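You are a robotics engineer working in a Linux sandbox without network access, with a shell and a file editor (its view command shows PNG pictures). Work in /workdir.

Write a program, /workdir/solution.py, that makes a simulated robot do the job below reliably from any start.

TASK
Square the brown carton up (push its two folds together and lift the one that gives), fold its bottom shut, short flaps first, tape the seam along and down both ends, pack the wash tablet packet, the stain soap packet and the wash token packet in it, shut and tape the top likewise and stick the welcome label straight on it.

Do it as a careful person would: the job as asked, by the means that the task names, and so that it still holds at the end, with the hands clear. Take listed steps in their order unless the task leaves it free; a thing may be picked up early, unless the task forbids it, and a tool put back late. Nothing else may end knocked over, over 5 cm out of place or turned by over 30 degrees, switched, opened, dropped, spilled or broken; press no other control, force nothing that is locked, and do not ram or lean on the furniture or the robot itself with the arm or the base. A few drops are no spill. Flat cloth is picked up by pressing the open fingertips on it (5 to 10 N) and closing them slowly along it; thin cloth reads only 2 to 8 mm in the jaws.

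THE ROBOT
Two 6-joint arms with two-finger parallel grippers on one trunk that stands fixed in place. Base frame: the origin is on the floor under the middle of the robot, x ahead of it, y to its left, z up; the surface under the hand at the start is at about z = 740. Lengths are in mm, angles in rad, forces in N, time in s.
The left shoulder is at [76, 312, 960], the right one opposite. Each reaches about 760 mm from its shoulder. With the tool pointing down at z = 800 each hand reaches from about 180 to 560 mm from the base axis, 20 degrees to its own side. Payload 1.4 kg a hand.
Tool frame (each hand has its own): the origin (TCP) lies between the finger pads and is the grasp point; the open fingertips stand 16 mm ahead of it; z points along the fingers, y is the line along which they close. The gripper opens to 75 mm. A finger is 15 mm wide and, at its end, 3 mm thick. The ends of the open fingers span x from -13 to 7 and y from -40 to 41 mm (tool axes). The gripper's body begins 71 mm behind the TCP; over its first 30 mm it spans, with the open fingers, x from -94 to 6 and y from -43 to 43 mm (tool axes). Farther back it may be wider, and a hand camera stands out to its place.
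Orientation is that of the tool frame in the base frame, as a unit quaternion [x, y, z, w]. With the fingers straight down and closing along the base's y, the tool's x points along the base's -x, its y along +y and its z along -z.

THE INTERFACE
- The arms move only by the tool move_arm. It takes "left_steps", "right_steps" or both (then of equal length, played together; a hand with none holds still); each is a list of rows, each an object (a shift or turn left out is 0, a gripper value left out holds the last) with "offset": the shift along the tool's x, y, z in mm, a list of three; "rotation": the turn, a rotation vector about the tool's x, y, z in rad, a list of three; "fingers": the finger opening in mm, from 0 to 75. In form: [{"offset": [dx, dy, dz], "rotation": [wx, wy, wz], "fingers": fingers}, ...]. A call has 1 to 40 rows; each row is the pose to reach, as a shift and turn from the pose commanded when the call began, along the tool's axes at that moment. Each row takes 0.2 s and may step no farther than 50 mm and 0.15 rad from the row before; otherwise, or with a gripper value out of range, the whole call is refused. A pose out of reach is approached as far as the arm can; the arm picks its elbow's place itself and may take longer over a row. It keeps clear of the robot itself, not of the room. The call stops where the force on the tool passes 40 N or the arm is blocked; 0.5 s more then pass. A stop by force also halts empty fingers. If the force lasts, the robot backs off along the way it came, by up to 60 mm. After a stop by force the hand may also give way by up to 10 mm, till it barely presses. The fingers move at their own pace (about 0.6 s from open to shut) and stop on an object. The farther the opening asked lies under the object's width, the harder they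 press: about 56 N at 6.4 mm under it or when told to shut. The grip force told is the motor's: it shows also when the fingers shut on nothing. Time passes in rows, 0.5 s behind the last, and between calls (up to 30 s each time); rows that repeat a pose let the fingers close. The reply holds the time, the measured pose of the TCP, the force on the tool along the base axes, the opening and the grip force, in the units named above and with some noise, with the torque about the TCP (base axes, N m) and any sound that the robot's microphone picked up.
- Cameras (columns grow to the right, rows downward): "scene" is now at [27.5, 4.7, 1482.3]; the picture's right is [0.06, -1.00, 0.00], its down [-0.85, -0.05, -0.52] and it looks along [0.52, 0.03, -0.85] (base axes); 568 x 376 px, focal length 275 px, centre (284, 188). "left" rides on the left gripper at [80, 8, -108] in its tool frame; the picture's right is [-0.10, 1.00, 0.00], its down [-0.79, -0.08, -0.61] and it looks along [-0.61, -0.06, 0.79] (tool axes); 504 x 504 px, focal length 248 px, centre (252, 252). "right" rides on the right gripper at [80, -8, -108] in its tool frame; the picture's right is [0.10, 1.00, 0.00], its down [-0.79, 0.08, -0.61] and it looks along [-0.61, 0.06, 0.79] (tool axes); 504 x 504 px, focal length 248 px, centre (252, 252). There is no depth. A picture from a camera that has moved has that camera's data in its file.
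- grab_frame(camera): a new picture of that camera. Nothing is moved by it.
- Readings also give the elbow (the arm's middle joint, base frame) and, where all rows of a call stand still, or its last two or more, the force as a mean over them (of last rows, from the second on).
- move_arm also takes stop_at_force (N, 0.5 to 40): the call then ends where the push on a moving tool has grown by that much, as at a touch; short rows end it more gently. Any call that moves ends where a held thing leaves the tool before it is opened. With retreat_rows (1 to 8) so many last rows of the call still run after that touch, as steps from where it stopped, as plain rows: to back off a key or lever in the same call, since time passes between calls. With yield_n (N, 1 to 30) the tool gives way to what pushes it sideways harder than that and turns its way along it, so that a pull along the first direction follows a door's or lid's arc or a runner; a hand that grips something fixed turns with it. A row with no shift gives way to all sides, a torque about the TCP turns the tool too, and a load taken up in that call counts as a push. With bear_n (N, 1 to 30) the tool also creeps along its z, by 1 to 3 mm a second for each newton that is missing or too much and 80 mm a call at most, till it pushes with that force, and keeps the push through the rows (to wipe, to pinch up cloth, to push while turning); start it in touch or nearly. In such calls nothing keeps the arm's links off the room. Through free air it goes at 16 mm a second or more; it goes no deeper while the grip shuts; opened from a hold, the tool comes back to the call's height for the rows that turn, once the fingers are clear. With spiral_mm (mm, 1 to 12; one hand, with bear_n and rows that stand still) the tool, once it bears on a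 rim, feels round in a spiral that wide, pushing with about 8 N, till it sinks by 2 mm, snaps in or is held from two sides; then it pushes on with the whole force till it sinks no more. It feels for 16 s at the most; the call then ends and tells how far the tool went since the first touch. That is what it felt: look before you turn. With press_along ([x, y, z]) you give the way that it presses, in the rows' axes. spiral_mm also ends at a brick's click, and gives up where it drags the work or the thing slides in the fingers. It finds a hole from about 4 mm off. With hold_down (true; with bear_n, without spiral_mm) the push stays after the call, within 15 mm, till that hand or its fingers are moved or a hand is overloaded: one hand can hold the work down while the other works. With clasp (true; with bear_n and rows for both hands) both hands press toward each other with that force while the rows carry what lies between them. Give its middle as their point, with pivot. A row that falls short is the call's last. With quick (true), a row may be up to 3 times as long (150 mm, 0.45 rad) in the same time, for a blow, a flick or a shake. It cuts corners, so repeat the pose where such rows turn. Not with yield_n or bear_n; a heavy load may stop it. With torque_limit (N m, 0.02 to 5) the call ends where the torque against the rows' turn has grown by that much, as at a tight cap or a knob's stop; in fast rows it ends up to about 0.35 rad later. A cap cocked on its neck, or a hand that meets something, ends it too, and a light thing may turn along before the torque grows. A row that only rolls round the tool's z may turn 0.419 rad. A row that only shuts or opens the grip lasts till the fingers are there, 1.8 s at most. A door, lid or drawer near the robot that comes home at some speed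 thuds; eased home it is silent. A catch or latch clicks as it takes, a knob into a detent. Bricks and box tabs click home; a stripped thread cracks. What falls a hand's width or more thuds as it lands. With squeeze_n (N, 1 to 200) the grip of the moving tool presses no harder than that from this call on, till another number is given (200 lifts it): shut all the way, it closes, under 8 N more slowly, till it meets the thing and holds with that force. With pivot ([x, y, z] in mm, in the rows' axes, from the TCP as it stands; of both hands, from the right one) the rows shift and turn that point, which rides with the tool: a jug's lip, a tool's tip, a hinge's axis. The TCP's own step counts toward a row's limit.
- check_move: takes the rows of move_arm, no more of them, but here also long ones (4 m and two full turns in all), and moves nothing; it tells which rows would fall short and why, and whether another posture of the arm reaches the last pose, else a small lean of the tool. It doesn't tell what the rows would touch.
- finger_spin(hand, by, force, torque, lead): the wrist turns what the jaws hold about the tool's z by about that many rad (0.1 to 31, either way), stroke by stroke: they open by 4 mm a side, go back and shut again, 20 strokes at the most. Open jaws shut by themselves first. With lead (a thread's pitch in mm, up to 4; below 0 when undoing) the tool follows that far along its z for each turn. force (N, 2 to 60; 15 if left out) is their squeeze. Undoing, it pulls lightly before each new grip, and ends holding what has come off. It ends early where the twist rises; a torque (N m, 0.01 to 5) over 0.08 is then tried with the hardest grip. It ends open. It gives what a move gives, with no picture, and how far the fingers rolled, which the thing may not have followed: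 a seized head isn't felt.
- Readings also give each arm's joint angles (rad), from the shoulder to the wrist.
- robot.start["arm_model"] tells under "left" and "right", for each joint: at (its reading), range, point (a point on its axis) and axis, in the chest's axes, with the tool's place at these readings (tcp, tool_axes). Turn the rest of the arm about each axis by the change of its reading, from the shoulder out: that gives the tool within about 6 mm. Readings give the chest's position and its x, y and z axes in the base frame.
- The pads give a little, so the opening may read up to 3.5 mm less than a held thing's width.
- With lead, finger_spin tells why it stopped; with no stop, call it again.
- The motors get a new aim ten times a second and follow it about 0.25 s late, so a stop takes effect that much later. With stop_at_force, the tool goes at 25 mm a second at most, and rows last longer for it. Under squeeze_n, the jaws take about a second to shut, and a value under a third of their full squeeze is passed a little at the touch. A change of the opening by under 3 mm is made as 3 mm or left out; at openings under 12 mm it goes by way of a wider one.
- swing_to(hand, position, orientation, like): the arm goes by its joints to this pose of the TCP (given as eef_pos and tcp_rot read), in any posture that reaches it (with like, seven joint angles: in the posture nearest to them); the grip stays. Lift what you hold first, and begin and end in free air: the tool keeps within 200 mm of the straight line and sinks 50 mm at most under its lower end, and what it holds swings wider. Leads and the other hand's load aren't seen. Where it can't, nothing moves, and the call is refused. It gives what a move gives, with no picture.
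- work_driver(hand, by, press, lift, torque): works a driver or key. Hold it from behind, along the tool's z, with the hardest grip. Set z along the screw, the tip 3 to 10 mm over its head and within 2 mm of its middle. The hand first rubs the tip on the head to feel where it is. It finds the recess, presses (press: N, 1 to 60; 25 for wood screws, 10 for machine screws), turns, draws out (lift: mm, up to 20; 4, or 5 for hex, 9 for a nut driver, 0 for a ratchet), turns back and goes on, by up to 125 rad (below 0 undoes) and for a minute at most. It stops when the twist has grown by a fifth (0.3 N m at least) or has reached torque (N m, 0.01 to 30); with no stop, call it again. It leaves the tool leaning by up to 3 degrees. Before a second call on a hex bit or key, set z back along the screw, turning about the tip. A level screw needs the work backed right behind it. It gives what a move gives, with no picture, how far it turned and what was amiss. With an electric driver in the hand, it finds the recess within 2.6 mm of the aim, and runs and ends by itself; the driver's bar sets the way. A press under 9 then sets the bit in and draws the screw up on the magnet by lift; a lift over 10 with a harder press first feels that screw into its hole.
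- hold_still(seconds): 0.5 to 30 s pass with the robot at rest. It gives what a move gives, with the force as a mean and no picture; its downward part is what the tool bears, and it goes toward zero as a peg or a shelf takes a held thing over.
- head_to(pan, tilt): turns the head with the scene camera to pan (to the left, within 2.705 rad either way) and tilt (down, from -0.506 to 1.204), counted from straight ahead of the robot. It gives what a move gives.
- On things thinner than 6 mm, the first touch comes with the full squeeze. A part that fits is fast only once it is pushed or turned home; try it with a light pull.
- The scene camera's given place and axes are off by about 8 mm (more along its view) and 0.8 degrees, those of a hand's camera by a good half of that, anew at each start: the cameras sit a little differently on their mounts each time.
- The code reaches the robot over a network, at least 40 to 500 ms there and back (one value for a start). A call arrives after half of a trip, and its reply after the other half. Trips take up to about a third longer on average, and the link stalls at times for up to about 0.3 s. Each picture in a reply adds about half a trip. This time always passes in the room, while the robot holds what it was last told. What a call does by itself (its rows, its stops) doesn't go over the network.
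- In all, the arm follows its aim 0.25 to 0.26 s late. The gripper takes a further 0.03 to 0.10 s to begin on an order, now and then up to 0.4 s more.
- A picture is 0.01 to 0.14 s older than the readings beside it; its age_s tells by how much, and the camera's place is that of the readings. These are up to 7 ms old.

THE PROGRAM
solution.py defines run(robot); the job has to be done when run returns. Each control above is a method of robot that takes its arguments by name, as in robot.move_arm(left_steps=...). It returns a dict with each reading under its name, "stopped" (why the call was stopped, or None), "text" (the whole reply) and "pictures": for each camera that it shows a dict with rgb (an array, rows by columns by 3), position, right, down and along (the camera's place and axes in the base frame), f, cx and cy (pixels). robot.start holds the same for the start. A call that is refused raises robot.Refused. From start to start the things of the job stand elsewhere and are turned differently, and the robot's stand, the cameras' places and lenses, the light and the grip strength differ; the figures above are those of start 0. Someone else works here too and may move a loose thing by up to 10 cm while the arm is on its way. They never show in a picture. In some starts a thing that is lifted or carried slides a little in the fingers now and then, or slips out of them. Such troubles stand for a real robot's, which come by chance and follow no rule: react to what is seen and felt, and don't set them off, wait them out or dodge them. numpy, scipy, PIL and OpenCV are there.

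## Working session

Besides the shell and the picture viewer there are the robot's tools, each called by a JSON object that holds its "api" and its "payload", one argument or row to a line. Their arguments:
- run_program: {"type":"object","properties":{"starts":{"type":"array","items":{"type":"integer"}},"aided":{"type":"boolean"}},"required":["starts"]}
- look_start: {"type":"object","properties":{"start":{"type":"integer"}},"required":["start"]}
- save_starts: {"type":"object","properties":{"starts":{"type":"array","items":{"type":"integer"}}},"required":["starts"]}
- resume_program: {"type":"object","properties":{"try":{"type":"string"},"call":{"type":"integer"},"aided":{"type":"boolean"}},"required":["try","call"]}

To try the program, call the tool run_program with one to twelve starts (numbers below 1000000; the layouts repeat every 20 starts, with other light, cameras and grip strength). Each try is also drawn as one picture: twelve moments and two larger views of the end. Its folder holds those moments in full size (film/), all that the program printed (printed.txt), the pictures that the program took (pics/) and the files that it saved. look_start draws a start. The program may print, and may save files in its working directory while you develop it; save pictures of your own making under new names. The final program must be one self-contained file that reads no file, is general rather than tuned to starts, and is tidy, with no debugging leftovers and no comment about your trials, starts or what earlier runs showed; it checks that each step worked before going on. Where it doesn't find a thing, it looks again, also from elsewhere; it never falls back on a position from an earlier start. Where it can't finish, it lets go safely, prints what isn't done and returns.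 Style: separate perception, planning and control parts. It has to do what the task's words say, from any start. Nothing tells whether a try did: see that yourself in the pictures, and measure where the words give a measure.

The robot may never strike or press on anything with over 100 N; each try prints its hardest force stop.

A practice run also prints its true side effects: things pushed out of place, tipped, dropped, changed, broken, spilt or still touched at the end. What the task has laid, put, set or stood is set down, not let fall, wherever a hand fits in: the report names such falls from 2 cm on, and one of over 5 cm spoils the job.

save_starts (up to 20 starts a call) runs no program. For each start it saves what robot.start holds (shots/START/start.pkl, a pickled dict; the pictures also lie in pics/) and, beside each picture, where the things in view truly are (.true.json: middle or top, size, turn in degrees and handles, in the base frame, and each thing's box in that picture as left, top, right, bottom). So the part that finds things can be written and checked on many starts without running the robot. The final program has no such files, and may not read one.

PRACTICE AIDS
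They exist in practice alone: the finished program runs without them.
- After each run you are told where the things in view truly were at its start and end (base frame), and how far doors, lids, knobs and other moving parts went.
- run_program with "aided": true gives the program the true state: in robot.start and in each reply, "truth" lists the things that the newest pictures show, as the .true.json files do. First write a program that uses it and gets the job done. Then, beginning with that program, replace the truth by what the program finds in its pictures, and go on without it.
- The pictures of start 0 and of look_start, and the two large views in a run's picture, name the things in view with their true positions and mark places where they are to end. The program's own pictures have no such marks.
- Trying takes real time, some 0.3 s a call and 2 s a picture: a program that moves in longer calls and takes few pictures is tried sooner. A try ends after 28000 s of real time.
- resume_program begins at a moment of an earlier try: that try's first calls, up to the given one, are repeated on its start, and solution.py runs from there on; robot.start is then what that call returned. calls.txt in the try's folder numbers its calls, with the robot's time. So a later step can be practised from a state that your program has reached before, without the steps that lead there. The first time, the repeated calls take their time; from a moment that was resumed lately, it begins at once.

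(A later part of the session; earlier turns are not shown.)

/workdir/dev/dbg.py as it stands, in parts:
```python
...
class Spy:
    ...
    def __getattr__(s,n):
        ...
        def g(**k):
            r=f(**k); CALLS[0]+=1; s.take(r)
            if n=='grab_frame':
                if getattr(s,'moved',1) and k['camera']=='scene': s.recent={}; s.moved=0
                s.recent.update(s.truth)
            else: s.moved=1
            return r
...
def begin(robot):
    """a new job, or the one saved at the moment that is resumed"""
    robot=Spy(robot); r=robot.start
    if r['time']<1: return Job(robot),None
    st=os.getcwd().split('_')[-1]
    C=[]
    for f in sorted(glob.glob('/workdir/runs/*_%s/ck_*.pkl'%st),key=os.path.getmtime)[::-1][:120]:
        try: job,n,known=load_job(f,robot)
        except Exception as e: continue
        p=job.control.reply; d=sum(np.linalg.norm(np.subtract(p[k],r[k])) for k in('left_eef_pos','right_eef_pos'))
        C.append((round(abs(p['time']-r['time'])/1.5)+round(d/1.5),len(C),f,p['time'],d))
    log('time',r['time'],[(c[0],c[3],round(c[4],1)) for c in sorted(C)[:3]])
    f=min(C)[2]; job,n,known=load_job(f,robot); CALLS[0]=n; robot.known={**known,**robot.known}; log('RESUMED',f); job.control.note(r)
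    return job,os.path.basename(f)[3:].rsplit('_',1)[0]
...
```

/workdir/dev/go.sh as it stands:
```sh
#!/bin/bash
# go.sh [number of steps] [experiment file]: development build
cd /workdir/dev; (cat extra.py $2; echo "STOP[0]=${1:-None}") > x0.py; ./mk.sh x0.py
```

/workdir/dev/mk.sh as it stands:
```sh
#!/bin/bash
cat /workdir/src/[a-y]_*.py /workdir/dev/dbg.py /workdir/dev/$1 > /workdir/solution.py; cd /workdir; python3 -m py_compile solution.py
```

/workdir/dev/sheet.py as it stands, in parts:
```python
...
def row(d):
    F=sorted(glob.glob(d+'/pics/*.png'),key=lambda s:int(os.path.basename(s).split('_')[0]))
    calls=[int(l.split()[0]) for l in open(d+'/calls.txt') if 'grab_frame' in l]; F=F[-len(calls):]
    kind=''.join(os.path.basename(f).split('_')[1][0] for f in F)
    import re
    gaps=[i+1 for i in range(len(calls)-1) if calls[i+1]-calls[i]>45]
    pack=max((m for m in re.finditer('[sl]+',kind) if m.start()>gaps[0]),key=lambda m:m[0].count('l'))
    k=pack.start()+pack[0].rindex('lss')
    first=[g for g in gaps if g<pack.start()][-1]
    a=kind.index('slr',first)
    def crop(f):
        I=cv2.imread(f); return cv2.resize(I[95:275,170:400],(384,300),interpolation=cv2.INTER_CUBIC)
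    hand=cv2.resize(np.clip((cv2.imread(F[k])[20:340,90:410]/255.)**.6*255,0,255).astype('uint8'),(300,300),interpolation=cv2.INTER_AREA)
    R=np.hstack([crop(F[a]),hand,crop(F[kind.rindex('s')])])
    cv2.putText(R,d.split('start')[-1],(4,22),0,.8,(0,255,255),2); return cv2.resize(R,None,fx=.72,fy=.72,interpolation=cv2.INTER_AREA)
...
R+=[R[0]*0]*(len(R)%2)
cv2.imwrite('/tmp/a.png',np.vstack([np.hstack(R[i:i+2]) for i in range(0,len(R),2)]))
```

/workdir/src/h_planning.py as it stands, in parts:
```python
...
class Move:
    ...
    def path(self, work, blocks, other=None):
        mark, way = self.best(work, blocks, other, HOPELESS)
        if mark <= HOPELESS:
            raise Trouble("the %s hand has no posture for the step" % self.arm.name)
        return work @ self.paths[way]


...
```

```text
truly, parts that move: brown carton left bottom flap turns from 90 (shut) to 0 (open) degrees: 0 at the start, 0 to 170.3 on the way, 89.9 at the end; brown carton left wall turns from 90 (shut) to 0 (open) degrees: 2 at the start, 2 to 135 on the way, 87.4 at the end; brown carton back bottom flap turns from 90 (shut) to 0 (open) degrees: 0 at the start, -2 to 90.5 on the way, 90 at the end; brown carton front bottom flap turns from 90 (shut) to 0 (open) degrees: 0 at the start, 0 to 90.5 on the way, 90.1 at the end; brown carton left top flap turns from 90 (shut) to 0 (open) degrees: 0 at the start, 0 to 170.1 on the way, 96.4 at the end; brown carton back wall turns from 90 (shut) to 0 (open) degrees: 178 at the start, 45 to 178 on the way, 92.6 at the end; brown carton front top flap turns from 90 (shut) to 0 (open) degrees: 0 at the start, -2.2 to 90.5 on the way, 90.4 at the end; brown carton back top flap turns from 90 (shut) to 0 (open) degrees: 0 at the start,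 -2.6 to 90.4 on the way, 90.2 at the end
Done.

start 97: the program ran to its end; ended at 1352 s after 844 calls; force stops 0; side effects: none; picture: runs/119_start97/film.png
truly, at the start (base frame, mm): brown carton middle [419.0, 190.0, 742.0], turned -68.0 degrees; wash tablet packet middle [661.0, 489.0, 758.0], turned -91.0 degrees; brown carton inside top [378.0, 173.0, 818.0], turned -68.0 degrees; stain soap packet middle [718.0, 378.0, 755.0], turned 92.0 degrees; wash token packet middle [619.0, 268.0, 755.0], turned 148.0 degrees; welcome label middle [607.0, -177.0, 815.0], turned -66.0 degrees; brown carton back bottom flap middle [394.0, 18.0, 751.0], turned to 0.0 degrees (shut 90.0, open 0.0); brown carton left bottom flap middle [327.0, 190.0, 748.0], turned to 0.0 degrees (shut 90.0, open 0.0); brown carton left wall middle [406.0, 223.0, 748.0], turned to 2.0 degrees (shut 90.0, open 0.0); brown carton front bottom flap middle [337.0, 156.0, 742.0], turned to 0.0 degrees (shut 90.0, open 0.0); brown carton left top flap middle [484.0, 255.0, 748.0], turned to 0.0 degrees (shut 90.0, open 0.0); brown carton back wall middle [476.0, 51.0, 751.0], turned to 178.0 degrees (shut 90.0, open 0.0); brown carton front top flap middle [501.0, 224.0, 742.0], turned to 0.0 degrees (shut 90.0, open 0.0); brown carton back top flap middle [558.0, 85.0, 751.0], turned to 0.0 degrees (shut 90.0, open 0.0); label feeder middle [631.0, -167.0, 777.0], turned -66.0 degrees
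truly, at the end (base frame, mm): brown carton middle [453.0, 43.0, 792.0], turned -168.0 degrees; welcome label middle [426.0, 150.0, 845.0], turned -79.0 degrees; brown carton back top flap middle [424.0, 155.0, 843.0], turned to 90.4 degrees (shut 90.0, open 0.0); brown carton back wall middle [416.0, 192.0, 792.0], turned to 92.6 degrees (shut 90.0, open 0.0); brown carton right top flap middle [362.0, 105.0, 836.0], turned to 94.8 degrees (shut 90.0, open 0.0); red tape gun middle [598.0, -377.0, 769.0], turned -19.0 degrees; brown carton front top flap middle [446.0, 81.0, 843.0], turned to 90.2 degrees (shut 90.0, open 0.0)
truly, parts that move: brown carton back bottom flap turns from 90 (shut) to 0 (open) degrees: 0 at the start, -1.6 to 90.4 on the way, 90 at the end; brown carton left bottom flap turns from 90 (shut) to 0 (open) degrees: 0 at the start, -0.1 to 166.7 on the way, 89.7 at the end; brown carton left wall turns from 90 (shut) to 0 (open) degrees: 2 at the start, 2 to 135 on the way, 87.4 at the end; brown carton front bottom flap turns from 90 (shut) to 0 (open) degrees: 0 at the start, -0.4 to 90.4 on the way, 90 at the end; brown carton left top flap turns from 90 (shut) to 0 (open) degrees: 0 at the start, 0 to 166 on the way, 92.1 at the end; brown carton back wall turns from 90 (shut) to 0 (open) degrees: 178 at the start, 45 to 178 on the way, 92.6 at the end; brown carton front top flap turns from 90 (shut) to 0 (open) degrees: 0 at the start, -2.6 to 90.4 on the way, 90.2 at the end; brown carton back top flap turns from 90 (shut) to 0 (open) degrees: 0 at the start, -1.1 to 90.5 on the way, 90.4 at the end
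Done.

start 98: the program ran to its end; ended at 1230 s after 767 calls; force stops 0; side effects: none; picture: runs/119_start98/film.png
truly, at the start (base frame, mm): brown carton middle [416.0, 54.0, 742.0], turned -64.0 degrees; wash tablet packet middle [472.0, 404.0, 758.0], turned 29.0 degrees; brown carton inside top [376.0, 35.0, 818.0], turned -64.0 degrees; stain soap packet middle [348.0, 387.0, 755.0], turned -90.0 degrees; wash token packet middle [355.0, 242.0, 755.0], turned 94.0 degrees; welcome label middle [584.0, -263.0, 815.0], turned -73.0 degrees; brown carton left bottom flap middle [324.0, 49.0, 748.0], turned to 0.0 degrees (shut 90.0, open 0.0); brown carton front bottom flap middle [336.0, 15.0, 742.0], turned to 0.0 degrees (shut 90.0, open 0.0); brown carton left wall middle [401.0, 86.0, 748.0], turned to 2.0 degrees (shut 90.0, open 0.0); brown carton back bottom flap middle [402.0, -119.0, 751.0], turned to 0.0 degrees (shut 90.0, open 0.0); brown carton back wall middle [481.0, -81.0, 751.0], turned to 178.0 degrees (shut 90.0, open 0.0); brown carton left top flap middle [477.0, 123.0, 748.0], turned to 0.0 degrees (shut 90.0, open 0.0); brown carton front top flap middle [496.0, 93.0, 742.0], turned to 0.0 degrees (shut 90.0, open 0.0); brown carton back top flap middle [561.0, -42.0, 751.0], turned to 0.0 degrees (shut 90.0, open 0.0)
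truly, at the end (base frame, mm): brown carton middle [433.0, 51.0, 792.0], turned -169.0 degrees; welcome label middle [406.0, 160.0, 845.0], turned -79.0 degrees; brown carton back top flap middle [404.0, 163.0, 843.0], turned to 90.4 degrees (shut 90.0, open 0.0); red tape gun middle [519.0, -474.0, 769.0], turned -26.0 degrees; brown carton back wall middle [397.0, 201.0, 792.0], turned to 92.6 degrees (shut 90.0, open 0.0); brown carton right top flap middle [342.0, 113.0, 836.0], turned to 95.4 degrees (shut 90.0, open 0.0); brown carton front top flap middle [425.0, 89.0, 843.0], turned to 90.3 degrees (shut 90.0, open 0.0); label feeder middle [608.0, -255.0, 777.0], turned -73.0 degrees
truly, parts that move: brown carton left bottom flap turns from 90 (shut) to 0 (open) degrees: 0 at the start, 0 to 168.7 on the way, 89.7 at the end; brown carton front bottom flap turns from 90 (shut) to 0 (open) degrees: 0 at the start, 0 to 90.4 on the way, 90 at the end; brown carton left wall turns from 90 (shut) to 0 (open) degrees: 2 at the start, 2 to 135 on the way, 87.4 at the end; brown carton back bottom flap turns from 90 (shut) to 0 (open) degrees: 0 at the start, -2.9 to 90.4 on the way, 90 at the end; brown carton back wall turns from 90 (shut) to 0 (open) degrees: 178 at the start, 45 to 178 on the way, 92.6 at the end; brown carton left top flap turns from 90 (shut) to 0 (open) degrees: 0 at the start, 0 to 163.3 on the way, 93.3 at the end; brown carton front top flap turns from 90 (shut) to 0 (open) degrees: 0 at the start, -2.3 to 90.4 on the way, 90.3 at the end; brown carton back top flap turns from 90 (shut) to 0 (open) degrees: 0 at the start, -2.2 to 90.5 on the way, 90.4 at the end
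Trouble (pack the wash token packet): a move ended early: stopped in row 7 (left hand): the held thing left the tool; the commanded pose is now the measured one.
Trouble (stick the label on): the label is not on the carton.
Trouble (stick the label on): the label is not on the carton.
Trouble (stick the label on): the label is not on the carton.
Trouble (stick the label on): the label is not on the carton.
Trouble (stick the label on): the label is not on the carton.
Not done: stick the label on.

start 99: the program ran to its end; ended at 1363 s after 730 calls; force stops 0; side effects: none; picture: runs/119_start99/film.png
truly, at the start (base frame, mm): brown carton middle [286.0, 103.0, 742.0], turned -73.0 degrees; wash tablet packet middle [508.0, 314.0, 758.0], turned -95.0 degrees; brown carton inside top [243.0, 90.0, 818.0], turned -73.0 degrees; stain soap packet middle [339.0, 452.0, 755.0], turned 150.0 degrees; wash token packet middle [400.0, 327.0, 755.0], turned -4.0 degrees; welcome label middle [490.0, -211.0, 815.0], turned -100.0 degrees; brown carton back wall middle [330.0, -40.0, 751.0], turned to 178.0 degrees (shut 90.0, open 0.0); brown carton back bottom flap middle [246.0, -66.0, 751.0], turned to 0.0 degrees (shut 90.0, open 0.0); brown carton front bottom flap middle [201.0, 77.0, 742.0], turned to 0.0 degrees (shut 90.0, open 0.0); brown carton back top flap middle [415.0, -13.0, 751.0], turned to 0.0 degrees (shut 90.0, open 0.0); brown carton left wall middle [276.0, 137.0, 748.0], turned to 2.0 degrees (shut 90.0, open 0.0); brown carton left bottom flap middle [194.0, 112.0, 748.0], turned to 0.0 degrees (shut 90.0, open 0.0); brown carton front top flap middle [371.0, 130.0, 742.0], turned to 0.0 degrees (shut 90.0, open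 0.0); brown carton left top flap middle [357.0, 162.0, 748.0], turned to 0.0 degrees (shut 90.0, open 0.0); label feeder middle [515.0, -216.0, 777.0], turned -100.0 degrees; leaflet middle [684.0, 102.0, 873.0], turned -88.0 degrees
truly, at the end (base frame, mm): brown carton middle [426.0, 17.0, 792.0], turned -168.0 degrees; welcome label middle [397.0, 125.0, 845.0], turned -79.0 degrees; red tape gun middle [350.0, -410.0, 769.0], turned 13.0 degrees; brown carton back top flap middle [396.0, 128.0, 843.0], turned to 90.4 degrees (shut 90.0, open 0.0); brown carton back wall middle [388.0, 165.0, 792.0], turned to 92.6 degrees (shut 90.0, open 0.0); label feeder middle [515.0, -216.0, 777.0], turned -100.0 degrees; brown carton right top flap middle [334.0, 77.0, 835.0], turned to 96.8 degrees (shut 90.0, open 0.0)
truly, parts that move: brown carton back wall turns from 90 (shut) to 0 (open) degrees: 178 at the start, 45 to 178 on the way, 92.6 at the end; brown carton back bottom flap turns from 90 (shut) to 0 (open) degrees: 0 at the start, -2.4 to 90.5 on the way, 90.1 at the end; brown carton front bottom flap turns from 90 (shut) to 0 (open) degrees: 0 at the start, 0 to 90.5 on the way, 90 at the end; brown carton back top flap turns from 90 (shut) to 0 (open) degrees: 0 at the start, -2.3 to 90.5 on the way, 90.4 at the end; brown carton left wall turns from 90 (shut) to 0 (open) degrees: 2 at the start, 2 to 135 on the way, 87.4 at the end; brown carton left bottom flap turns from 90 (shut) to 0 (open) degrees: 0 at the start, 0 to 169.9 on the way, 89.7 at the end; brown carton front top flap turns from 90 (shut) to 0 (open) degrees: 0 at the start, -1.9 to 90.5 on the way, 90.3 at the end; brown carton left top flap turns from 90 (shut) to 0 (open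) degrees: 0 at the start, 0 to 166.2 on the way, 95.7 at the end
Done.

start 100: the program ran to its end; ended at 1489 s after 796 calls; force stops 0; side effects: none; picture: runs/119_start100/film.png
truly, at the start (base frame, mm): brown carton middle [422.0, -38.0, 742.0], turned 7.0 degrees; wash tablet packet middle [613.0, 256.0, 758.0], turned -152.0 degrees; brown carton inside top [427.0, -82.0, 818.0], turned 7.0 degrees; stain soap packet middle [381.0, 224.0, 755.0], turned -80.0 degrees; wash token packet middle [487.0, 267.0, 755.0], turned -64.0 degrees; welcome label middle [566.0, -255.0, 815.0], turned -84.0 degrees; brown carton left bottom flap middle [396.0, -126.0, 748.0], turned to 0.0 degrees (shut 90.0, open 0.0); brown carton left wall middle [387.0, -42.0, 748.0], turned to 2.0 degrees (shut 90.0, open 0.0); brown carton front bottom flap middle [432.0, -126.0, 742.0], turned to 0.0 degrees (shut 90.0, open 0.0); brown carton left top flap middle [377.0, 42.0, 748.0], turned to 0.0 degrees (shut 90.0, open 0.0); brown carton front top flap middle [412.0, 50.0, 742.0], turned to 0.0 degrees (shut 90.0, open 0.0); brown carton back bottom flap middle [581.0, -109.0, 751.0], turned to 0.0 degrees (shut 90.0, open 0.0); brown carton back wall middle [571.0, -21.0, 751.0], turned to 178.0 degrees (shut 90.0, open 0.0); label feeder middle [592.0, -252.0, 777.0], turned -84.0 degrees; brown carton back top flap middle [560.0, 67.0, 751.0], turned to 0.0 degrees (shut 90.0, open 0.0); brown carton right top flap middle [596.0, 67.0, 744.0], turned to -0.0 degrees (shut 90.0, open 0.0)
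truly, at the end (base frame, mm): brown carton middle [442.0, 172.0, 792.0], turned 15.0 degrees; welcome label middle [456.0, 129.0, 845.0], turned -75.0 degrees; red tape gun middle [426.0, -509.0, 769.0], turned -6.0 degrees; brown carton front top flap middle [452.0, 135.0, 843.0], turned to 90.4 degrees (shut 90.0, open 0.0); label feeder middle [592.0, -252.0, 777.0], turned -84.0 degrees; brown carton left top flap middle [394.0, 81.0, 836.0], turned to 95.0 degrees (shut 90.0, open 0.0)
truly, parts that move: brown carton left bottom flap turns from 90 (shut) to 0 (open) degrees: 0 at the start, -0.2 to 164.6 on the way, 89.9 at the end; brown carton left wall turns from 90 (shut) to 0 (open) degrees: 2 at the start, 2 to 135 on the way, 87.4 at the end; brown carton front bottom flap turns from 90 (shut) to 0 (open) degrees: 0 at the start, -1.1 to 90.5 on the way, 90.1 at the end; brown carton left top flap turns from 90 (shut) to 0 (open) degrees: 0 at the start, 0 to 164.9 on the way, 95 at the end; brown carton front top flap turns from 90 (shut) to 0 (open) degrees: 0 at the start, -2.1 to 90.5 on the way, 90.4 at the end; brown carton back bottom flap turns from 90 (shut) to 0 (open) degrees: 0 at the start, -3.7 to 90.5 on the way, 90 at the end; brown carton back wall turns from 90 (shut) to 0 (open) degrees: 178 at the start, 45 to 178 on the way, 92.6 at the end; brown carton back top flap turns from 90 (shut) to 0 (open) degrees: 0 at the start, -2 to 90.4 on the way, 90.2 at the end
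Trouble (stick the label on): a move ended early: stopped in row 18 (left hand): the arm was blocked (hand on something outside); the commanded pose is now the measured one.
Done.

start 101: the program ran to its end; ended at 1551 s after 833 calls; force stops 0; side effects: none; picture: runs/119_start101/film.png
truly, at the start (base frame, mm): brown carton middle [287.0, 55.0, 742.0], turned -76.0 degrees; wash tablet packet middle [471.0, 342.0, 758.0], turned 126.0 degrees; brown carton inside top [244.0, 44.0, 818.0], turned -76.0 degrees; stain soap packet middle [250.0, 331.0, 755.0], turned -26.0 degrees; wash token packet middle [440.0, 140.0, 755.0], turned 70.0 degrees; welcome label middle [464.0, -340.0, 815.0], turned -85.0 degrees; brown carton back bottom flap middle [238.0, -112.0, 751.0], turned to 0.0 degrees (shut 90.0, open 0.0); brown carton back wall middle [324.0, -90.0, 751.0], turned to 178.0 degrees (shut 90.0, open 0.0); brown carton front bottom flap middle [201.0, 33.0, 742.0], turned to 0.0 degrees (shut 90.0, open 0.0); brown carton back top flap middle [410.0, -68.0, 751.0], turned to 0.0 degrees (shut 90.0, open 0.0); brown carton left bottom flap middle [196.0, 68.0, 748.0], turned to 0.0 degrees (shut 90.0, open 0.0); brown carton left wall middle [278.0, 89.0, 748.0], turned to 2.0 degrees (shut 90.0, open 0.0); brown carton front top flap middle [373.0, 77.0, 742.0], turned to 0.0 degrees (shut 90.0, open 0.0); brown carton left top flap middle [360.0, 110.0, 748.0], turned to 0.0 degrees (shut 90.0, open 0.0); label feeder middle [490.0, -338.0, 777.0], turned -85.0 degrees; leaflet middle [664.0, 40.0, 873.0], turned -94.0 degrees
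truly, at the end (base frame, mm): brown carton middle [351.0, 119.0, 792.0], turned 25.0 degrees; welcome label middle [400.0, 19.0, 845.0], turned -66.0 degrees; label feeder middle [490.0, -338.0, 777.0], turned -85.0 degrees; red tape gun middle [433.0, -520.0, 769.0], turned -7.0 degrees; brown carton front top flap middle [367.0, 85.0, 843.0], turned to 90.4 degrees (shut 90.0, open 0.0)
truly, parts that move: brown carton back bottom flap turns from 90 (shut) to 0 (open) degrees: 0 at the start, -2.8 to 90.4 on the way, 90 at the end; brown carton back wall turns from 90 (shut) to 0 (open) degrees: 178 at the start, 45 to 178 on the way, 92.6 at the end; brown carton front bottom flap turns from 90 (shut) to 0 (open) degrees: 0 at the start, 0 to 90.4 on the way, 90 at the end; brown carton back top flap turns from 90 (shut) to 0 (open) degrees: 0 at the start, -2.3 to 90.4 on the way, 90.3 at the end; brown carton left bottom flap turns from 90 (shut) to 0 (open) degrees: 0 at the start, 0 to 164.6 on the way, 89.8 at the end; brown carton left wall turns from 90 (shut) to 0 (open) degrees: 2 at the start, 2 to 135 on the way, 87.4 at the end; brown carton front top flap turns from 90 (shut) to 0 (open) degrees: 0 at the start, -2.4 to 90.5 on the way, 90.4 at the end; brown carton left top flap turns from 90 (shut) to 0 (open) degrees: 0 at the start, 0 to 169.9 on the way, 96.9 at the end
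Done.
```

```bash
cd /workdir/dev; cat > last.py <<'E'
import cv2,glob,sys,os,numpy as np
# last.py run kind first count [stride]: pictures of one camera, counted from the end (negative) or start
run,kind,a,n=sys.argv[1],sys.argv[2],int(sys.argv[3]),int(sys.argv[4]); st=int(sys.argv[5]) if len(sys.argv)>5 else 1
d='/workdir/runs/'+run
F=sorted(glob.glob(d+'/pics/*.png'),key=lambda s:int(os.path.basename(s).split('_')[0]))
calls=[int(l.split()[0]) for l in open(d+'/calls.txt') if 'grab_frame' in l]; F=F[-len(calls):]
S=[(c,f) for c,f in zip(calls,F) if kind in os.path.basename(f)]
if a>0: a=next(i for i,(c,f) in enumerate(S) if c>=a)
I=[]
for c,f in S[a::st][:n]:
    i=cv2.imread(f); i=cv2.resize(i[60:310,90:470],(456,300)) if kind=='scene' else cv2.resize(i,(360,360))
    cv2.putText(i,str(c),(4,22),0,.7,(0,255,255),2); I.append(i)
k=3 if kind=='scene' else 4; I+=[I[0]*0]*(-len(I)%k)
cv2.imwrite('/tmp/a.png',np.vstack([np.hstack(I[i:i+k]) for i in range(0,len(I),k)]))
E
python3 last.py 119_start94 scene -15 12
```

```text
(no output)
```

View /tmp/a.png

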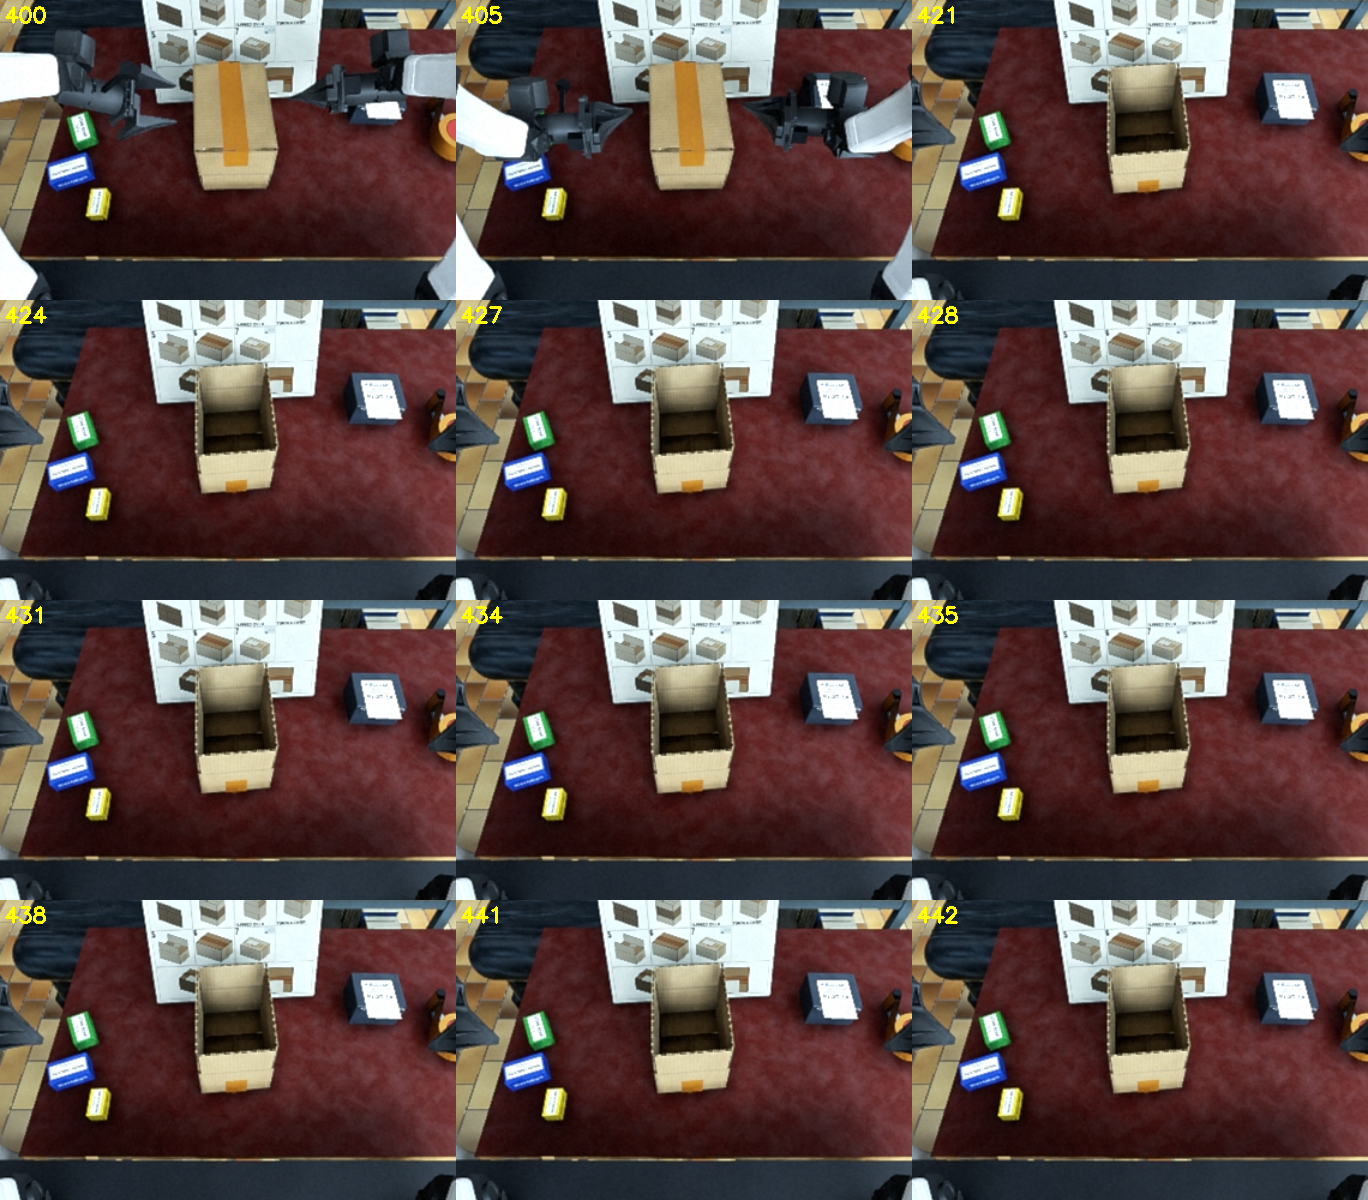

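```bash
cd /workdir; sed -n 1,45p src/g_checks.py; sed -n '/^class Clasp/,/^def truing_moves/p' src/i_moves.py
```

```text
# ======================================================================================================================
# Perception: telling whether a step has worked
# ======================================================================================================================


def colour_share(views, points, colours, behind=()):
    """The greatest share of some points that has one of some colours, in any view that shows a good part of them."""
    found = [view.sample(coloured(view, colours), view.project(points))[view.shows(points, behind)] for view in views]
    return max((shown.mean() for shown in found if len(shown) > len(points) / 3), default=0.0)


def gone(view, thing, pose, behind):
    """Whether bare table shows where a thing should be."""
    drawn = silhouette(view, thing.outline(pose)) & open_to_view(view, behind)
    return drawn.sum() > 40 and coloured(view, ["table"])[drawn].mean() > 0.4


def likeliest(views, shapes, table, behind, last):
    """Of some shapes that the carton may have, the one that fits the views best, and its pose."""
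    fits = {shape: fit for shape in shapes if (fit := find(views, shape, table, behind, last))}
    if not fits:
        raise Trouble("the carton is not to be found")
    shape = max(fits, key=lambda shape: fits[shape][2])
    shape.reshape(fits[shape][1])
    return shape, fits[shape][0]


def flat_or_open(views, table, behind, last):
    """Shape and pose of the lying carton after a try at opening it. If it has hardly opened, it counts as flat."""
    shapes = Carton("lying", 6), Carton("lying", 50), Carton("lying", 75)
    for shape in shapes:
        shape.expect(corner=(shape.shape[0] / DEG, 6 if shape.flat() else 10))
    shape, pose = likeliest(views, shapes, table, behind, last)
    return Carton() if shape.shape[0] < 6 * DEG else shape, pose


def open_tube(views, table, behind, last):
    """Shape and pose of the tube, which lies or stands; when it stands, its other corner is the one that counts."""
    shapes = Carton("lying", 70), Carton("on flaps", 104), Carton("on flaps", 118)
    for shape in shapes:
        shape.expect(corner=(shape.shape[0] / DEG, 10), long=(0, 4), short=(0, 4))
    return likeliest(views, shapes, table, behind, facing_right(last))


def short_flaps_in(view, middle):
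class Clasp:
    """Holding the carton between both hands, by the walls that face left and right, and taking it from start to goal.

    On the way it may spin about the line between the hands, its near side going up; that line then goes through its
    centre of gravity, which lies toward the open flaps.
    """

    def __init__(self, carton, start, goal, spin=0.0):
        quarter = turn(EZ, -np.round(yaw_of(start if spin else blend(start, goal, 0.5)) / (np.pi / 2)) * np.pi / 2)
        half = (LONG if abs(quarter[0, 1]) > 0.5 else SHORT) / 2 + BOARD
        axis = carry(inv(quarter), place(carton.middle())) + carry(turn(EY, -spin), (14 if spin else 20) * EZ)
        u = np.r_[0, np.linspace(0, 1, 3 + int(abs(spin) / 0.4)), 1]
        balls = carry_balls(turn(EY, spin * u) @ shift(-axis) @ inv(quarter), carton.balls())
        lift = -balls[..., 2].min(1)
        lift[1:-1] = np.minimum(lift[1:-1] + 55, lift.max() + 24) if spin else lift[1:-1] + 6
        axes = blend(start, goal, u) @ quarter @ shift(axis[0] * (1 - u), 0, lift)
        order = np.r_[0, 0, np.arange(len(u)), -1, -1]
        self.axes = shift(0, 0, np.r_[45, np.zeros(len(u) + 2), 45]) @ axes[order]
        self.apart, self.spins = half + np.r_[36, 26, 0 * u, 26, 36], spin * u[order]
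        self.swept = np.concatenate([carry_balls(T, b) for T, b in zip(axes, balls)])

    def paths(self, arm, roll, tilt, toward):
        """A hand's paths, by its roll, its tilt off the wall's normal and the way of that tilt (degrees; 0 is up)."""
        slant = turn(EY, -toward * DEG) @ turn(EX, arm.side * tilt * DEG) @ turn(EY, toward * DEG)
        hands = slant @ turn(EY, roll * DEG + self.spins) @ turn(EX, -arm.side * np.pi / 2) @ DOWN @ inv(TIP)
        return self.axes @ shift(0, arm.side * self.apart, 0) @ hands

    def holding_move(self, arm):
        """Shut fingertips hold on a wall if they meet it nearly square."""
        roll, tilt, toward = grid(np.arange(-180, 180, 15), [11, 7, 14], [-30, 0, 30, 60, 90])
        return Move(arm, self.paths(arm, roll, tilt, toward), 0.25 * (tilt[:, 0] > 11), room=10)

    def shoving_move(self, arm):
        """Slanting fingertips slip on a wall, but two of them, far apart, can push it and turn it."""
        tilt, toward = grid([50, 40, 60, 30, 70], [0, 15, 30, 45, -15])
        return Move(arm, self.paths(arm, 90 - toward, tilt, toward), 0.75 + (np.abs(tilt - 50) + np.abs(toward))[:, 0] / 300, OPEN, room=10)


def truing_moves(arms, route, corners):
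```

```bash
cd /workdir/dev; python3 last.py 119_start98 scene -3 1; python3 - <<'E'
import cv2,numpy as np,os
a=cv2.imread('/tmp/a.png')[:,:456]
os.system('python3 last.py 119_start92 scene -3 1'); b=cv2.imread('/tmp/a.png')[:,:456]
os.system('python3 last.py 119_start98 left -1 1'); c=cv2.resize(cv2.imread('/tmp/a.png')[:,:360],(300,300))
cv2.imwrite('/tmp/a.png',np.hstack([a,c,b]))
E
sed -n '/^def half_shut/,/^def /p' ../src/g_checks.py
```

```text
def half_shut(views, table, behind, last):
    """Shape and pose of the carton with one taped end: on its open flaps, on an end wall or on its bottom."""
    on_flaps, on_end, on_bottom = shapes = Carton("on flaps", 90, 90), Carton("on end", 90, 90), Carton("on bottom", 90)
    on_bottom.expect(corner=(90, 4), long=(0, 4), short=(0, 4))
    shape, pose = likeliest(views, shapes, table, behind, facing_ahead(last))
    if shape is not on_end:
        shape = on_flaps if seam_taped(views, pose @ on_flaps.middle()) else on_bottom
    return shape, pose


def shows_inside(view, packet, middle):
```

View /tmp/a.png

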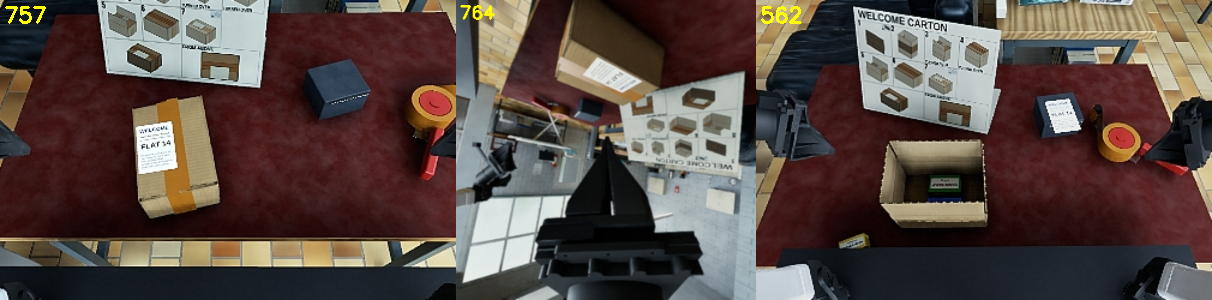

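```bash
cd /workdir/dev; ./go.sh && echo built
```

```text
built
```

{"api": "run_program", "payload": {
  "starts": [90,92,94,98,100],
  "aided": true
}}

```text
start 90: the program ran to its end; ended at 1519 s after 879 calls; force stops 0; side effects: none; picture: runs/120_start90/film.png
truly, at the start (base frame, mm): brown carton middle [495.0, -30.0, 742.0], turned -90.0 degrees; wash tablet packet middle [522.0, 213.0, 758.0], turned -114.0 degrees; brown carton inside top [450.0, -30.0, 818.0], turned -90.0 degrees; stain soap packet middle [630.0, 168.0, 755.0], turned 88.0 degrees; wash token packet middle [678.0, 66.0, 755.0], turned 59.0 degrees; welcome label middle [590.0, -385.0, 815.0], turned -90.0 degrees; brown carton back bottom flap middle [406.0, -180.0, 751.0], turned to 0.0 degrees (shut 90.0, open 0.0); brown carton back wall middle [495.0, -180.0, 751.0], turned to 178.0 degrees (shut 90.0, open 0.0); brown carton front bottom flap middle [406.0, -30.0, 742.0], turned to 0.0 degrees (shut 90.0, open 0.0); brown carton left bottom flap middle [410.0, 5.0, 748.0], turned to 0.0 degrees (shut 90.0, open 0.0); brown carton left wall middle [495.0, 5.0, 748.0], turned to 2.0 degrees (shut 90.0, open 0.0); brown carton back top flap middle [584.0, -180.0, 751.0], turned to 0.0 degrees (shut 90.0, open 0.0); brown carton front top flap middle [584.0, -30.0, 742.0], turned to 0.0 degrees (shut 90.0, open 0.0); brown carton left top flap middle [580.0, 5.0, 748.0], turned to 0.0 degrees (shut 90.0, open 0.0); label feeder middle [616.0, -385.0, 777.0], turned -90.0 degrees; red tape gun middle [504.0, -538.0, 769.0], turned -2.0 degrees
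truly, at the end (base frame, mm): brown carton middle [459.0, 3.0, 792.0], turned -168.0 degrees; welcome label middle [433.0, 110.0, 845.0], turned -79.0 degrees; red tape gun middle [506.0, -539.0, 769.0], turned -2.0 degrees; brown carton back top flap middle [429.0, 114.0, 843.0], turned to 90.4 degrees (shut 90.0, open 0.0); brown carton back wall middle [422.0, 152.0, 792.0], turned to 92.6 degrees (shut 90.0, open 0.0); label feeder middle [616.0, -385.0, 777.0], turned -90.0 degrees
truly, parts that move: brown carton back bottom flap turns from 90 (shut) to 0 (open) degrees: 0 at the start, -1.8 to 90.4 on the way, 90 at the end; brown carton back wall turns from 90 (shut) to 0 (open) degrees: 178 at the start, 45 to 178 on the way, 92.6 at the end; brown carton front bottom flap turns from 90 (shut) to 0 (open) degrees: 0 at the start, 0 to 90.4 on the way, 90 at the end; brown carton left bottom flap turns from 90 (shut) to 0 (open) degrees: 0 at the start, -0.6 to 162.7 on the way, 89.7 at the end; brown carton left wall turns from 90 (shut) to 0 (open) degrees: 2 at the start, 2 to 135 on the way, 87.4 at the end; brown carton back top flap turns from 90 (shut) to 0 (open) degrees: 0 at the start, -1.6 to 90.5 on the way, 90.4 at the end; brown carton front top flap turns from 90 (shut) to 0 (open) degrees: 0 at the start, -2.5 to 90.4 on the way, 90.3 at the end; brown carton left top flap turns from 90 (shut) to 0 (open) degrees: 0 at the start, -0.2 to 162.7 on the way, 94.3 at the end
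Trouble (make room): the left hand has no posture for the step.
Done.

start 92: the program ran to its end; ended at 1469 s after 864 calls; force stops 0; side effects: none; picture: runs/120_start92/film.png
truly, at the start (base frame, mm): wash tablet packet middle [461.0, 400.0, 758.0], turned -92.0 degrees; brown carton inside top [381.0, 189.0, 818.0], turned -101.0 degrees; stain soap packet middle [345.0, 424.0, 755.0], turned 143.0 degrees; wash token packet middle [207.0, 299.0, 755.0], turned 116.0 degrees; welcome label middle [547.0, -224.0, 815.0], turned -82.0 degrees; brown carton back bottom flap middle [308.0, 50.0, 751.0], turned to 0.0 degrees (shut 90.0, open 0.0); brown carton left bottom flap middle [348.0, 231.0, 748.0], turned to 0.0 degrees (shut 90.0, open 0.0); brown carton back wall middle [395.0, 33.0, 751.0], turned to 178.0 degrees (shut 90.0, open 0.0); brown carton front bottom flap middle [338.0, 197.0, 742.0], turned to 0.0 degrees (shut 90.0, open 0.0); brown carton left wall middle [432.0, 214.0, 748.0], turned to 2.0 degrees (shut 90.0, open 0.0); brown carton back top flap middle [482.0, 15.0, 751.0], turned to 0.0 degrees (shut 90.0, open 0.0); brown carton left top flap middle [515.0, 197.0, 748.0], turned to 0.0 degrees (shut 90.0, open 0.0); brown carton front top flap middle [512.0, 162.0, 742.0], turned to 0.0 degrees (shut 90.0, open 0.0); leaflet middle [676.0, 176.0, 873.0], turned -105.0 degrees; label feeder middle [573.0, -220.0, 777.0], turned -82.0 degrees
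truly, at the end (base frame, mm): brown carton middle [382.0, 74.0, 792.0], turned 177.0 degrees; welcome label middle [377.0, 123.0, 845.0], turned -94.0 degrees; brown carton back top flap middle [381.0, 190.0, 843.0], turned to 90.4 degrees (shut 90.0, open 0.0); red tape gun middle [424.0, -403.0, 769.0], turned 6.0 degrees; brown carton back wall middle [383.0, 228.0, 792.0], turned to 92.6 degrees (shut 90.0, open 0.0); brown carton right top flap middle [309.0, 157.0, 834.0], turned to 97.5 degrees (shut 90.0, open 0.0); brown carton front top flap middle [384.0, 113.0, 843.0], turned to 90.3 degrees (shut 90.0, open 0.0); brown carton right wall middle [271.0, 157.0, 792.0], turned to 87.4 degrees (shut 90.0, open 0.0); label feeder middle [573.0, -220.0, 777.0], turned -82.0 degrees
truly, parts that move: brown carton back bottom flap turns from 90 (shut) to 0 (open) degrees: 0 at the start, -3.7 to 90.5 on the way, 90 at the end; brown carton left bottom flap turns from 90 (shut) to 0 (open) degrees: 0 at the start, 0 to 168.3 on the way, 89.7 at the end; brown carton back wall turns from 90 (shut) to 0 (open) degrees: 178 at the start, 45 to 178 on the way, 92.6 at the end; brown carton front bottom flap turns from 90 (shut) to 0 (open) degrees: 0 at the start, 0 to 90.4 on the way, 90 at the end; brown carton left wall turns from 90 (shut) to 0 (open) degrees: 2 at the start, 2 to 135 on the way, 87.4 at the end; brown carton back top flap turns from 90 (shut) to 0 (open) degrees: 0 at the start, -2.6 to 90.5 on the way, 90.4 at the end; brown carton left top flap turns from 90 (shut) to 0 (open) degrees: 0 at the start, -0.2 to 162.2 on the way, 93.2 at the end; brown carton front top flap turns from 90 (shut) to 0 (open) degrees: 0 at the start, -2.4 to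 90.4 on the way, 90.3 at the end
Trouble (square the carton up): a move ended early: right hand out of reach, approached as far as the arm can: row 2 (row 2: the arm would meet the robot's body; short by 7.0 mm and 0.017 rad).
Done.

start 94: the program ran to its end; ended at 1445 s after 798 calls; force stops 0; side effects: none; picture: runs/120_start94/film.png
truly, at the start (base frame, mm): brown carton middle [347.0, -61.0, 742.0], turned -85.0 degrees; wash tablet packet middle [373.0, 198.0, 758.0], turned 111.0 degrees; brown carton inside top [303.0, -65.0, 818.0], turned -85.0 degrees; stain soap packet middle [559.0, 298.0, 755.0], turned -155.0 degrees; wash token packet middle [264.0, 206.0, 755.0], turned 177.0 degrees; welcome label middle [557.0, -359.0, 815.0], turned -92.0 degrees; brown carton back bottom flap middle [273.0, -219.0, 751.0], turned to 0.0 degrees (shut 90.0, open 0.0); brown carton back wall middle [361.0, -210.0, 751.0], turned to 178.0 degrees (shut 90.0, open 0.0); brown carton front bottom flap middle [259.0, -69.0, 742.0], turned to 0.0 degrees (shut 90.0, open 0.0); brown carton left bottom flap middle [259.0, -34.0, 748.0], turned to 0.0 degrees (shut 90.0, open 0.0); brown carton left wall middle [344.0, -26.0, 748.0], turned to 2.0 degrees (shut 90.0, open 0.0); brown carton back top flap middle [450.0, -202.0, 751.0], turned to 0.0 degrees (shut 90.0, open 0.0); brown carton front top flap middle [436.0, -53.0, 742.0], turned to 0.0 degrees (shut 90.0, open 0.0); brown carton left top flap middle [428.0, -18.0, 748.0], turned to 0.0 degrees (shut 90.0, open 0.0); label feeder middle [583.0, -360.0, 777.0], turned -92.0 degrees
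truly, at the end (base frame, mm): brown carton middle [403.0, 14.0, 792.0], turned 180.0 degrees; welcome label middle [396.0, 60.0, 845.0], turned -91.0 degrees; red tape gun middle [454.0, -575.0, 769.0], turned 5.0 degrees; brown carton back top flap middle [397.0, 130.0, 843.0], turned to 90.4 degrees (shut 90.0, open 0.0); brown carton back wall middle [397.0, 168.0, 792.0], turned to 92.6 degrees (shut 90.0, open 0.0); label feeder middle [583.0, -360.0, 777.0], turned -92.0 degrees; brown carton right top flap middle [326.0, 93.0, 835.0], turned to 96.3 degrees (shut 90.0, open 0.0)
truly, parts that move: brown carton back bottom flap turns from 90 (shut) to 0 (open) degrees: 0 at the start, -3.2 to 90.6 on the way, 90 at the end; brown carton back wall turns from 90 (shut) to 0 (open) degrees: 178 at the start, 45 to 178 on the way, 92.6 at the end; brown carton front bottom flap turns from 90 (shut) to 0 (open) degrees: 0 at the start, 0 to 90.5 on the way, 90.1 at the end; brown carton left bottom flap turns from 90 (shut) to 0 (open) degrees: 0 at the start, -0.3 to 165.7 on the way, 89.7 at the end; brown carton left wall turns from 90 (shut) to 0 (open) degrees: 2 at the start, 2 to 135 on the way, 87.4 at the end; brown carton back top flap turns from 90 (shut) to 0 (open) degrees: 0 at the start, -2.3 to 90.5 on the way, 90.4 at the end; brown carton front top flap turns from 90 (shut) to 0 (open) degrees: 0 at the start, -2.3 to 90.4 on the way, 90.3 at the end; brown carton left top flap turns from 90 (shut) to 0 (open) degrees: 0 at the start, -1.5 to 163.2 on the way, 93.9 at the end
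Trouble (tape the top): a move ended early: stopped in row 8 (right hand): the held thing left the tool; the commanded pose is now the measured one.
Done.

start 98: the program ran to its end; ended at 1254 s after 765 calls; force stops 0; side effects: none; picture: runs/120_start98/film.png
truly, at the start (base frame, mm): brown carton middle [416.0, 54.0, 742.0], turned -64.0 degrees; wash tablet packet middle [472.0, 404.0, 758.0], turned 29.0 degrees; brown carton inside top [376.0, 35.0, 818.0], turned -64.0 degrees; stain soap packet middle [348.0, 387.0, 755.0], turned -90.0 degrees; wash token packet middle [355.0, 242.0, 755.0], turned 94.0 degrees; welcome label middle [584.0, -263.0, 815.0], turned -73.0 degrees; brown carton left bottom flap middle [324.0, 49.0, 748.0], turned to 0.0 degrees (shut 90.0, open 0.0); brown carton front bottom flap middle [336.0, 15.0, 742.0], turned to 0.0 degrees (shut 90.0, open 0.0); brown carton left wall middle [401.0, 86.0, 748.0], turned to 2.0 degrees (shut 90.0, open 0.0); brown carton back bottom flap middle [402.0, -119.0, 751.0], turned to 0.0 degrees (shut 90.0, open 0.0); brown carton back wall middle [481.0, -81.0, 751.0], turned to 178.0 degrees (shut 90.0, open 0.0); brown carton left top flap middle [477.0, 123.0, 748.0], turned to 0.0 degrees (shut 90.0, open 0.0); brown carton front top flap middle [496.0, 93.0, 742.0], turned to 0.0 degrees (shut 90.0, open 0.0); brown carton back top flap middle [561.0, -42.0, 751.0], turned to 0.0 degrees (shut 90.0, open 0.0)
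truly, at the end (base frame, mm): brown carton middle [381.0, 175.0, 792.0], turned 1.0 degrees; welcome label middle [380.0, 134.0, 845.0], turned -89.0 degrees; red tape gun middle [519.0, -472.0, 769.0], turned -26.0 degrees; brown carton front top flap middle [382.0, 136.0, 843.0], turned to 90.4 degrees (shut 90.0, open 0.0); brown carton left top flap middle [312.0, 99.0, 836.0], turned to 94.2 degrees (shut 90.0, open 0.0)
truly, parts that move: brown carton left bottom flap turns from 90 (shut) to 0 (open) degrees: 0 at the start, 0 to 170.6 on the way, 89.9 at the end; brown carton front bottom flap turns from 90 (shut) to 0 (open) degrees: 0 at the start, 0 to 90.5 on the way, 90.1 at the end; brown carton left wall turns from 90 (shut) to 0 (open) degrees: 2 at the start, 2 to 133.4 on the way, 87.4 at the end; brown carton back bottom flap turns from 90 (shut) to 0 (open) degrees: 0 at the start, -2.6 to 90.6 on the way, 90 at the end; brown carton back wall turns from 90 (shut) to 0 (open) degrees: 178 at the start, 46.6 to 178 on the way, 92.6 at the end; brown carton left top flap turns from 90 (shut) to 0 (open) degrees: 0 at the start, 0 to 166.2 on the way, 94.2 at the end; brown carton front top flap turns from 90 (shut) to 0 (open) degrees: 0 at the start, -2.4 to 90.4 on the way, 90.4 at the end; brown carton back top flap turns from 90 (shut) to 0 (open) degrees: 0 at the start, -2.5 to 90.4 on the way, 90.2 at the end
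Done.

start 100: the program ran to its end; ended at 1718 s after 923 calls; force stops 1, the hardest at 40 N; side effects: none; picture: runs/120_start100/film.png
truly, at the start (base frame, mm): brown carton middle [422.0, -38.0, 742.0], turned 7.0 degrees; wash tablet packet middle [613.0, 256.0, 758.0], turned -152.0 degrees; brown carton inside top [427.0, -82.0, 818.0], turned 7.0 degrees; stain soap packet middle [381.0, 224.0, 755.0], turned -80.0 degrees; wash token packet middle [487.0, 267.0, 755.0], turned -64.0 degrees; welcome label middle [566.0, -255.0, 815.0], turned -84.0 degrees; brown carton left bottom flap middle [396.0, -126.0, 748.0], turned to 0.0 degrees (shut 90.0, open 0.0); brown carton left wall middle [387.0, -42.0, 748.0], turned to 2.0 degrees (shut 90.0, open 0.0); brown carton front bottom flap middle [432.0, -126.0, 742.0], turned to 0.0 degrees (shut 90.0, open 0.0); brown carton left top flap middle [377.0, 42.0, 748.0], turned to 0.0 degrees (shut 90.0, open 0.0); brown carton front top flap middle [412.0, 50.0, 742.0], turned to 0.0 degrees (shut 90.0, open 0.0); brown carton back bottom flap middle [581.0, -109.0, 751.0], turned to 0.0 degrees (shut 90.0, open 0.0); brown carton back wall middle [571.0, -21.0, 751.0], turned to 178.0 degrees (shut 90.0, open 0.0); label feeder middle [592.0, -252.0, 777.0], turned -84.0 degrees; brown carton back top flap middle [560.0, 67.0, 751.0], turned to 0.0 degrees (shut 90.0, open 0.0); brown carton right top flap middle [596.0, 67.0, 744.0], turned to -0.0 degrees (shut 90.0, open 0.0)
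truly, at the end (base frame, mm): brown carton middle [443.0, 174.0, 792.0], turned 14.0 degrees; welcome label middle [458.0, 134.0, 845.0], turned -76.0 degrees; red tape gun middle [425.0, -509.0, 769.0], turned -6.0 degrees; brown carton front top flap middle [453.0, 137.0, 843.0], turned to 90.4 degrees (shut 90.0, open 0.0); label feeder middle [592.0, -252.0, 777.0], turned -84.0 degrees; brown carton left top flap middle [394.0, 83.0, 835.0], turned to 96.9 degrees (shut 90.0, open 0.0)
truly, parts that move: brown carton left bottom flap turns from 90 (shut) to 0 (open) degrees: 0 at the start, -0.1 to 166.1 on the way, 89.9 at the end; brown carton left wall turns from 90 (shut) to 0 (open) degrees: 2 at the start, 2 to 135 on the way, 87.4 at the end; brown carton front bottom flap turns from 90 (shut) to 0 (open) degrees: 0 at the start, -1 to 90.5 on the way, 90 at the end; brown carton left top flap turns from 90 (shut) to 0 (open) degrees: 0 at the start, 0 to 168 on the way, 96.9 at the end; brown carton front top flap turns from 90 (shut) to 0 (open) degrees: 0 at the start, -2.5 to 90.5 on the way, 90.4 at the end; brown carton back bottom flap turns from 90 (shut) to 0 (open) degrees: 0 at the start, -3.3 to 90.5 on the way, 90 at the end; brown carton back wall turns from 90 (shut) to 0 (open) degrees: 178 at the start, 45 to 178 on the way, 92.6 at the end; brown carton back top flap turns from 90 (shut) to 0 (open) degrees: 0 at the start, -2.5 to 90.4 on the way, 90.2 at the end
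Trouble (tape the top): a move ended early: stopped in row 12 (right hand): the arm was blocked; the commanded pose is now the measured one.
Trouble (stick the label on): a move ended early: stopped in row 18 (left hand): the arm was blocked (hand on something outside); the commanded pose is now the measured one.
Done.
```

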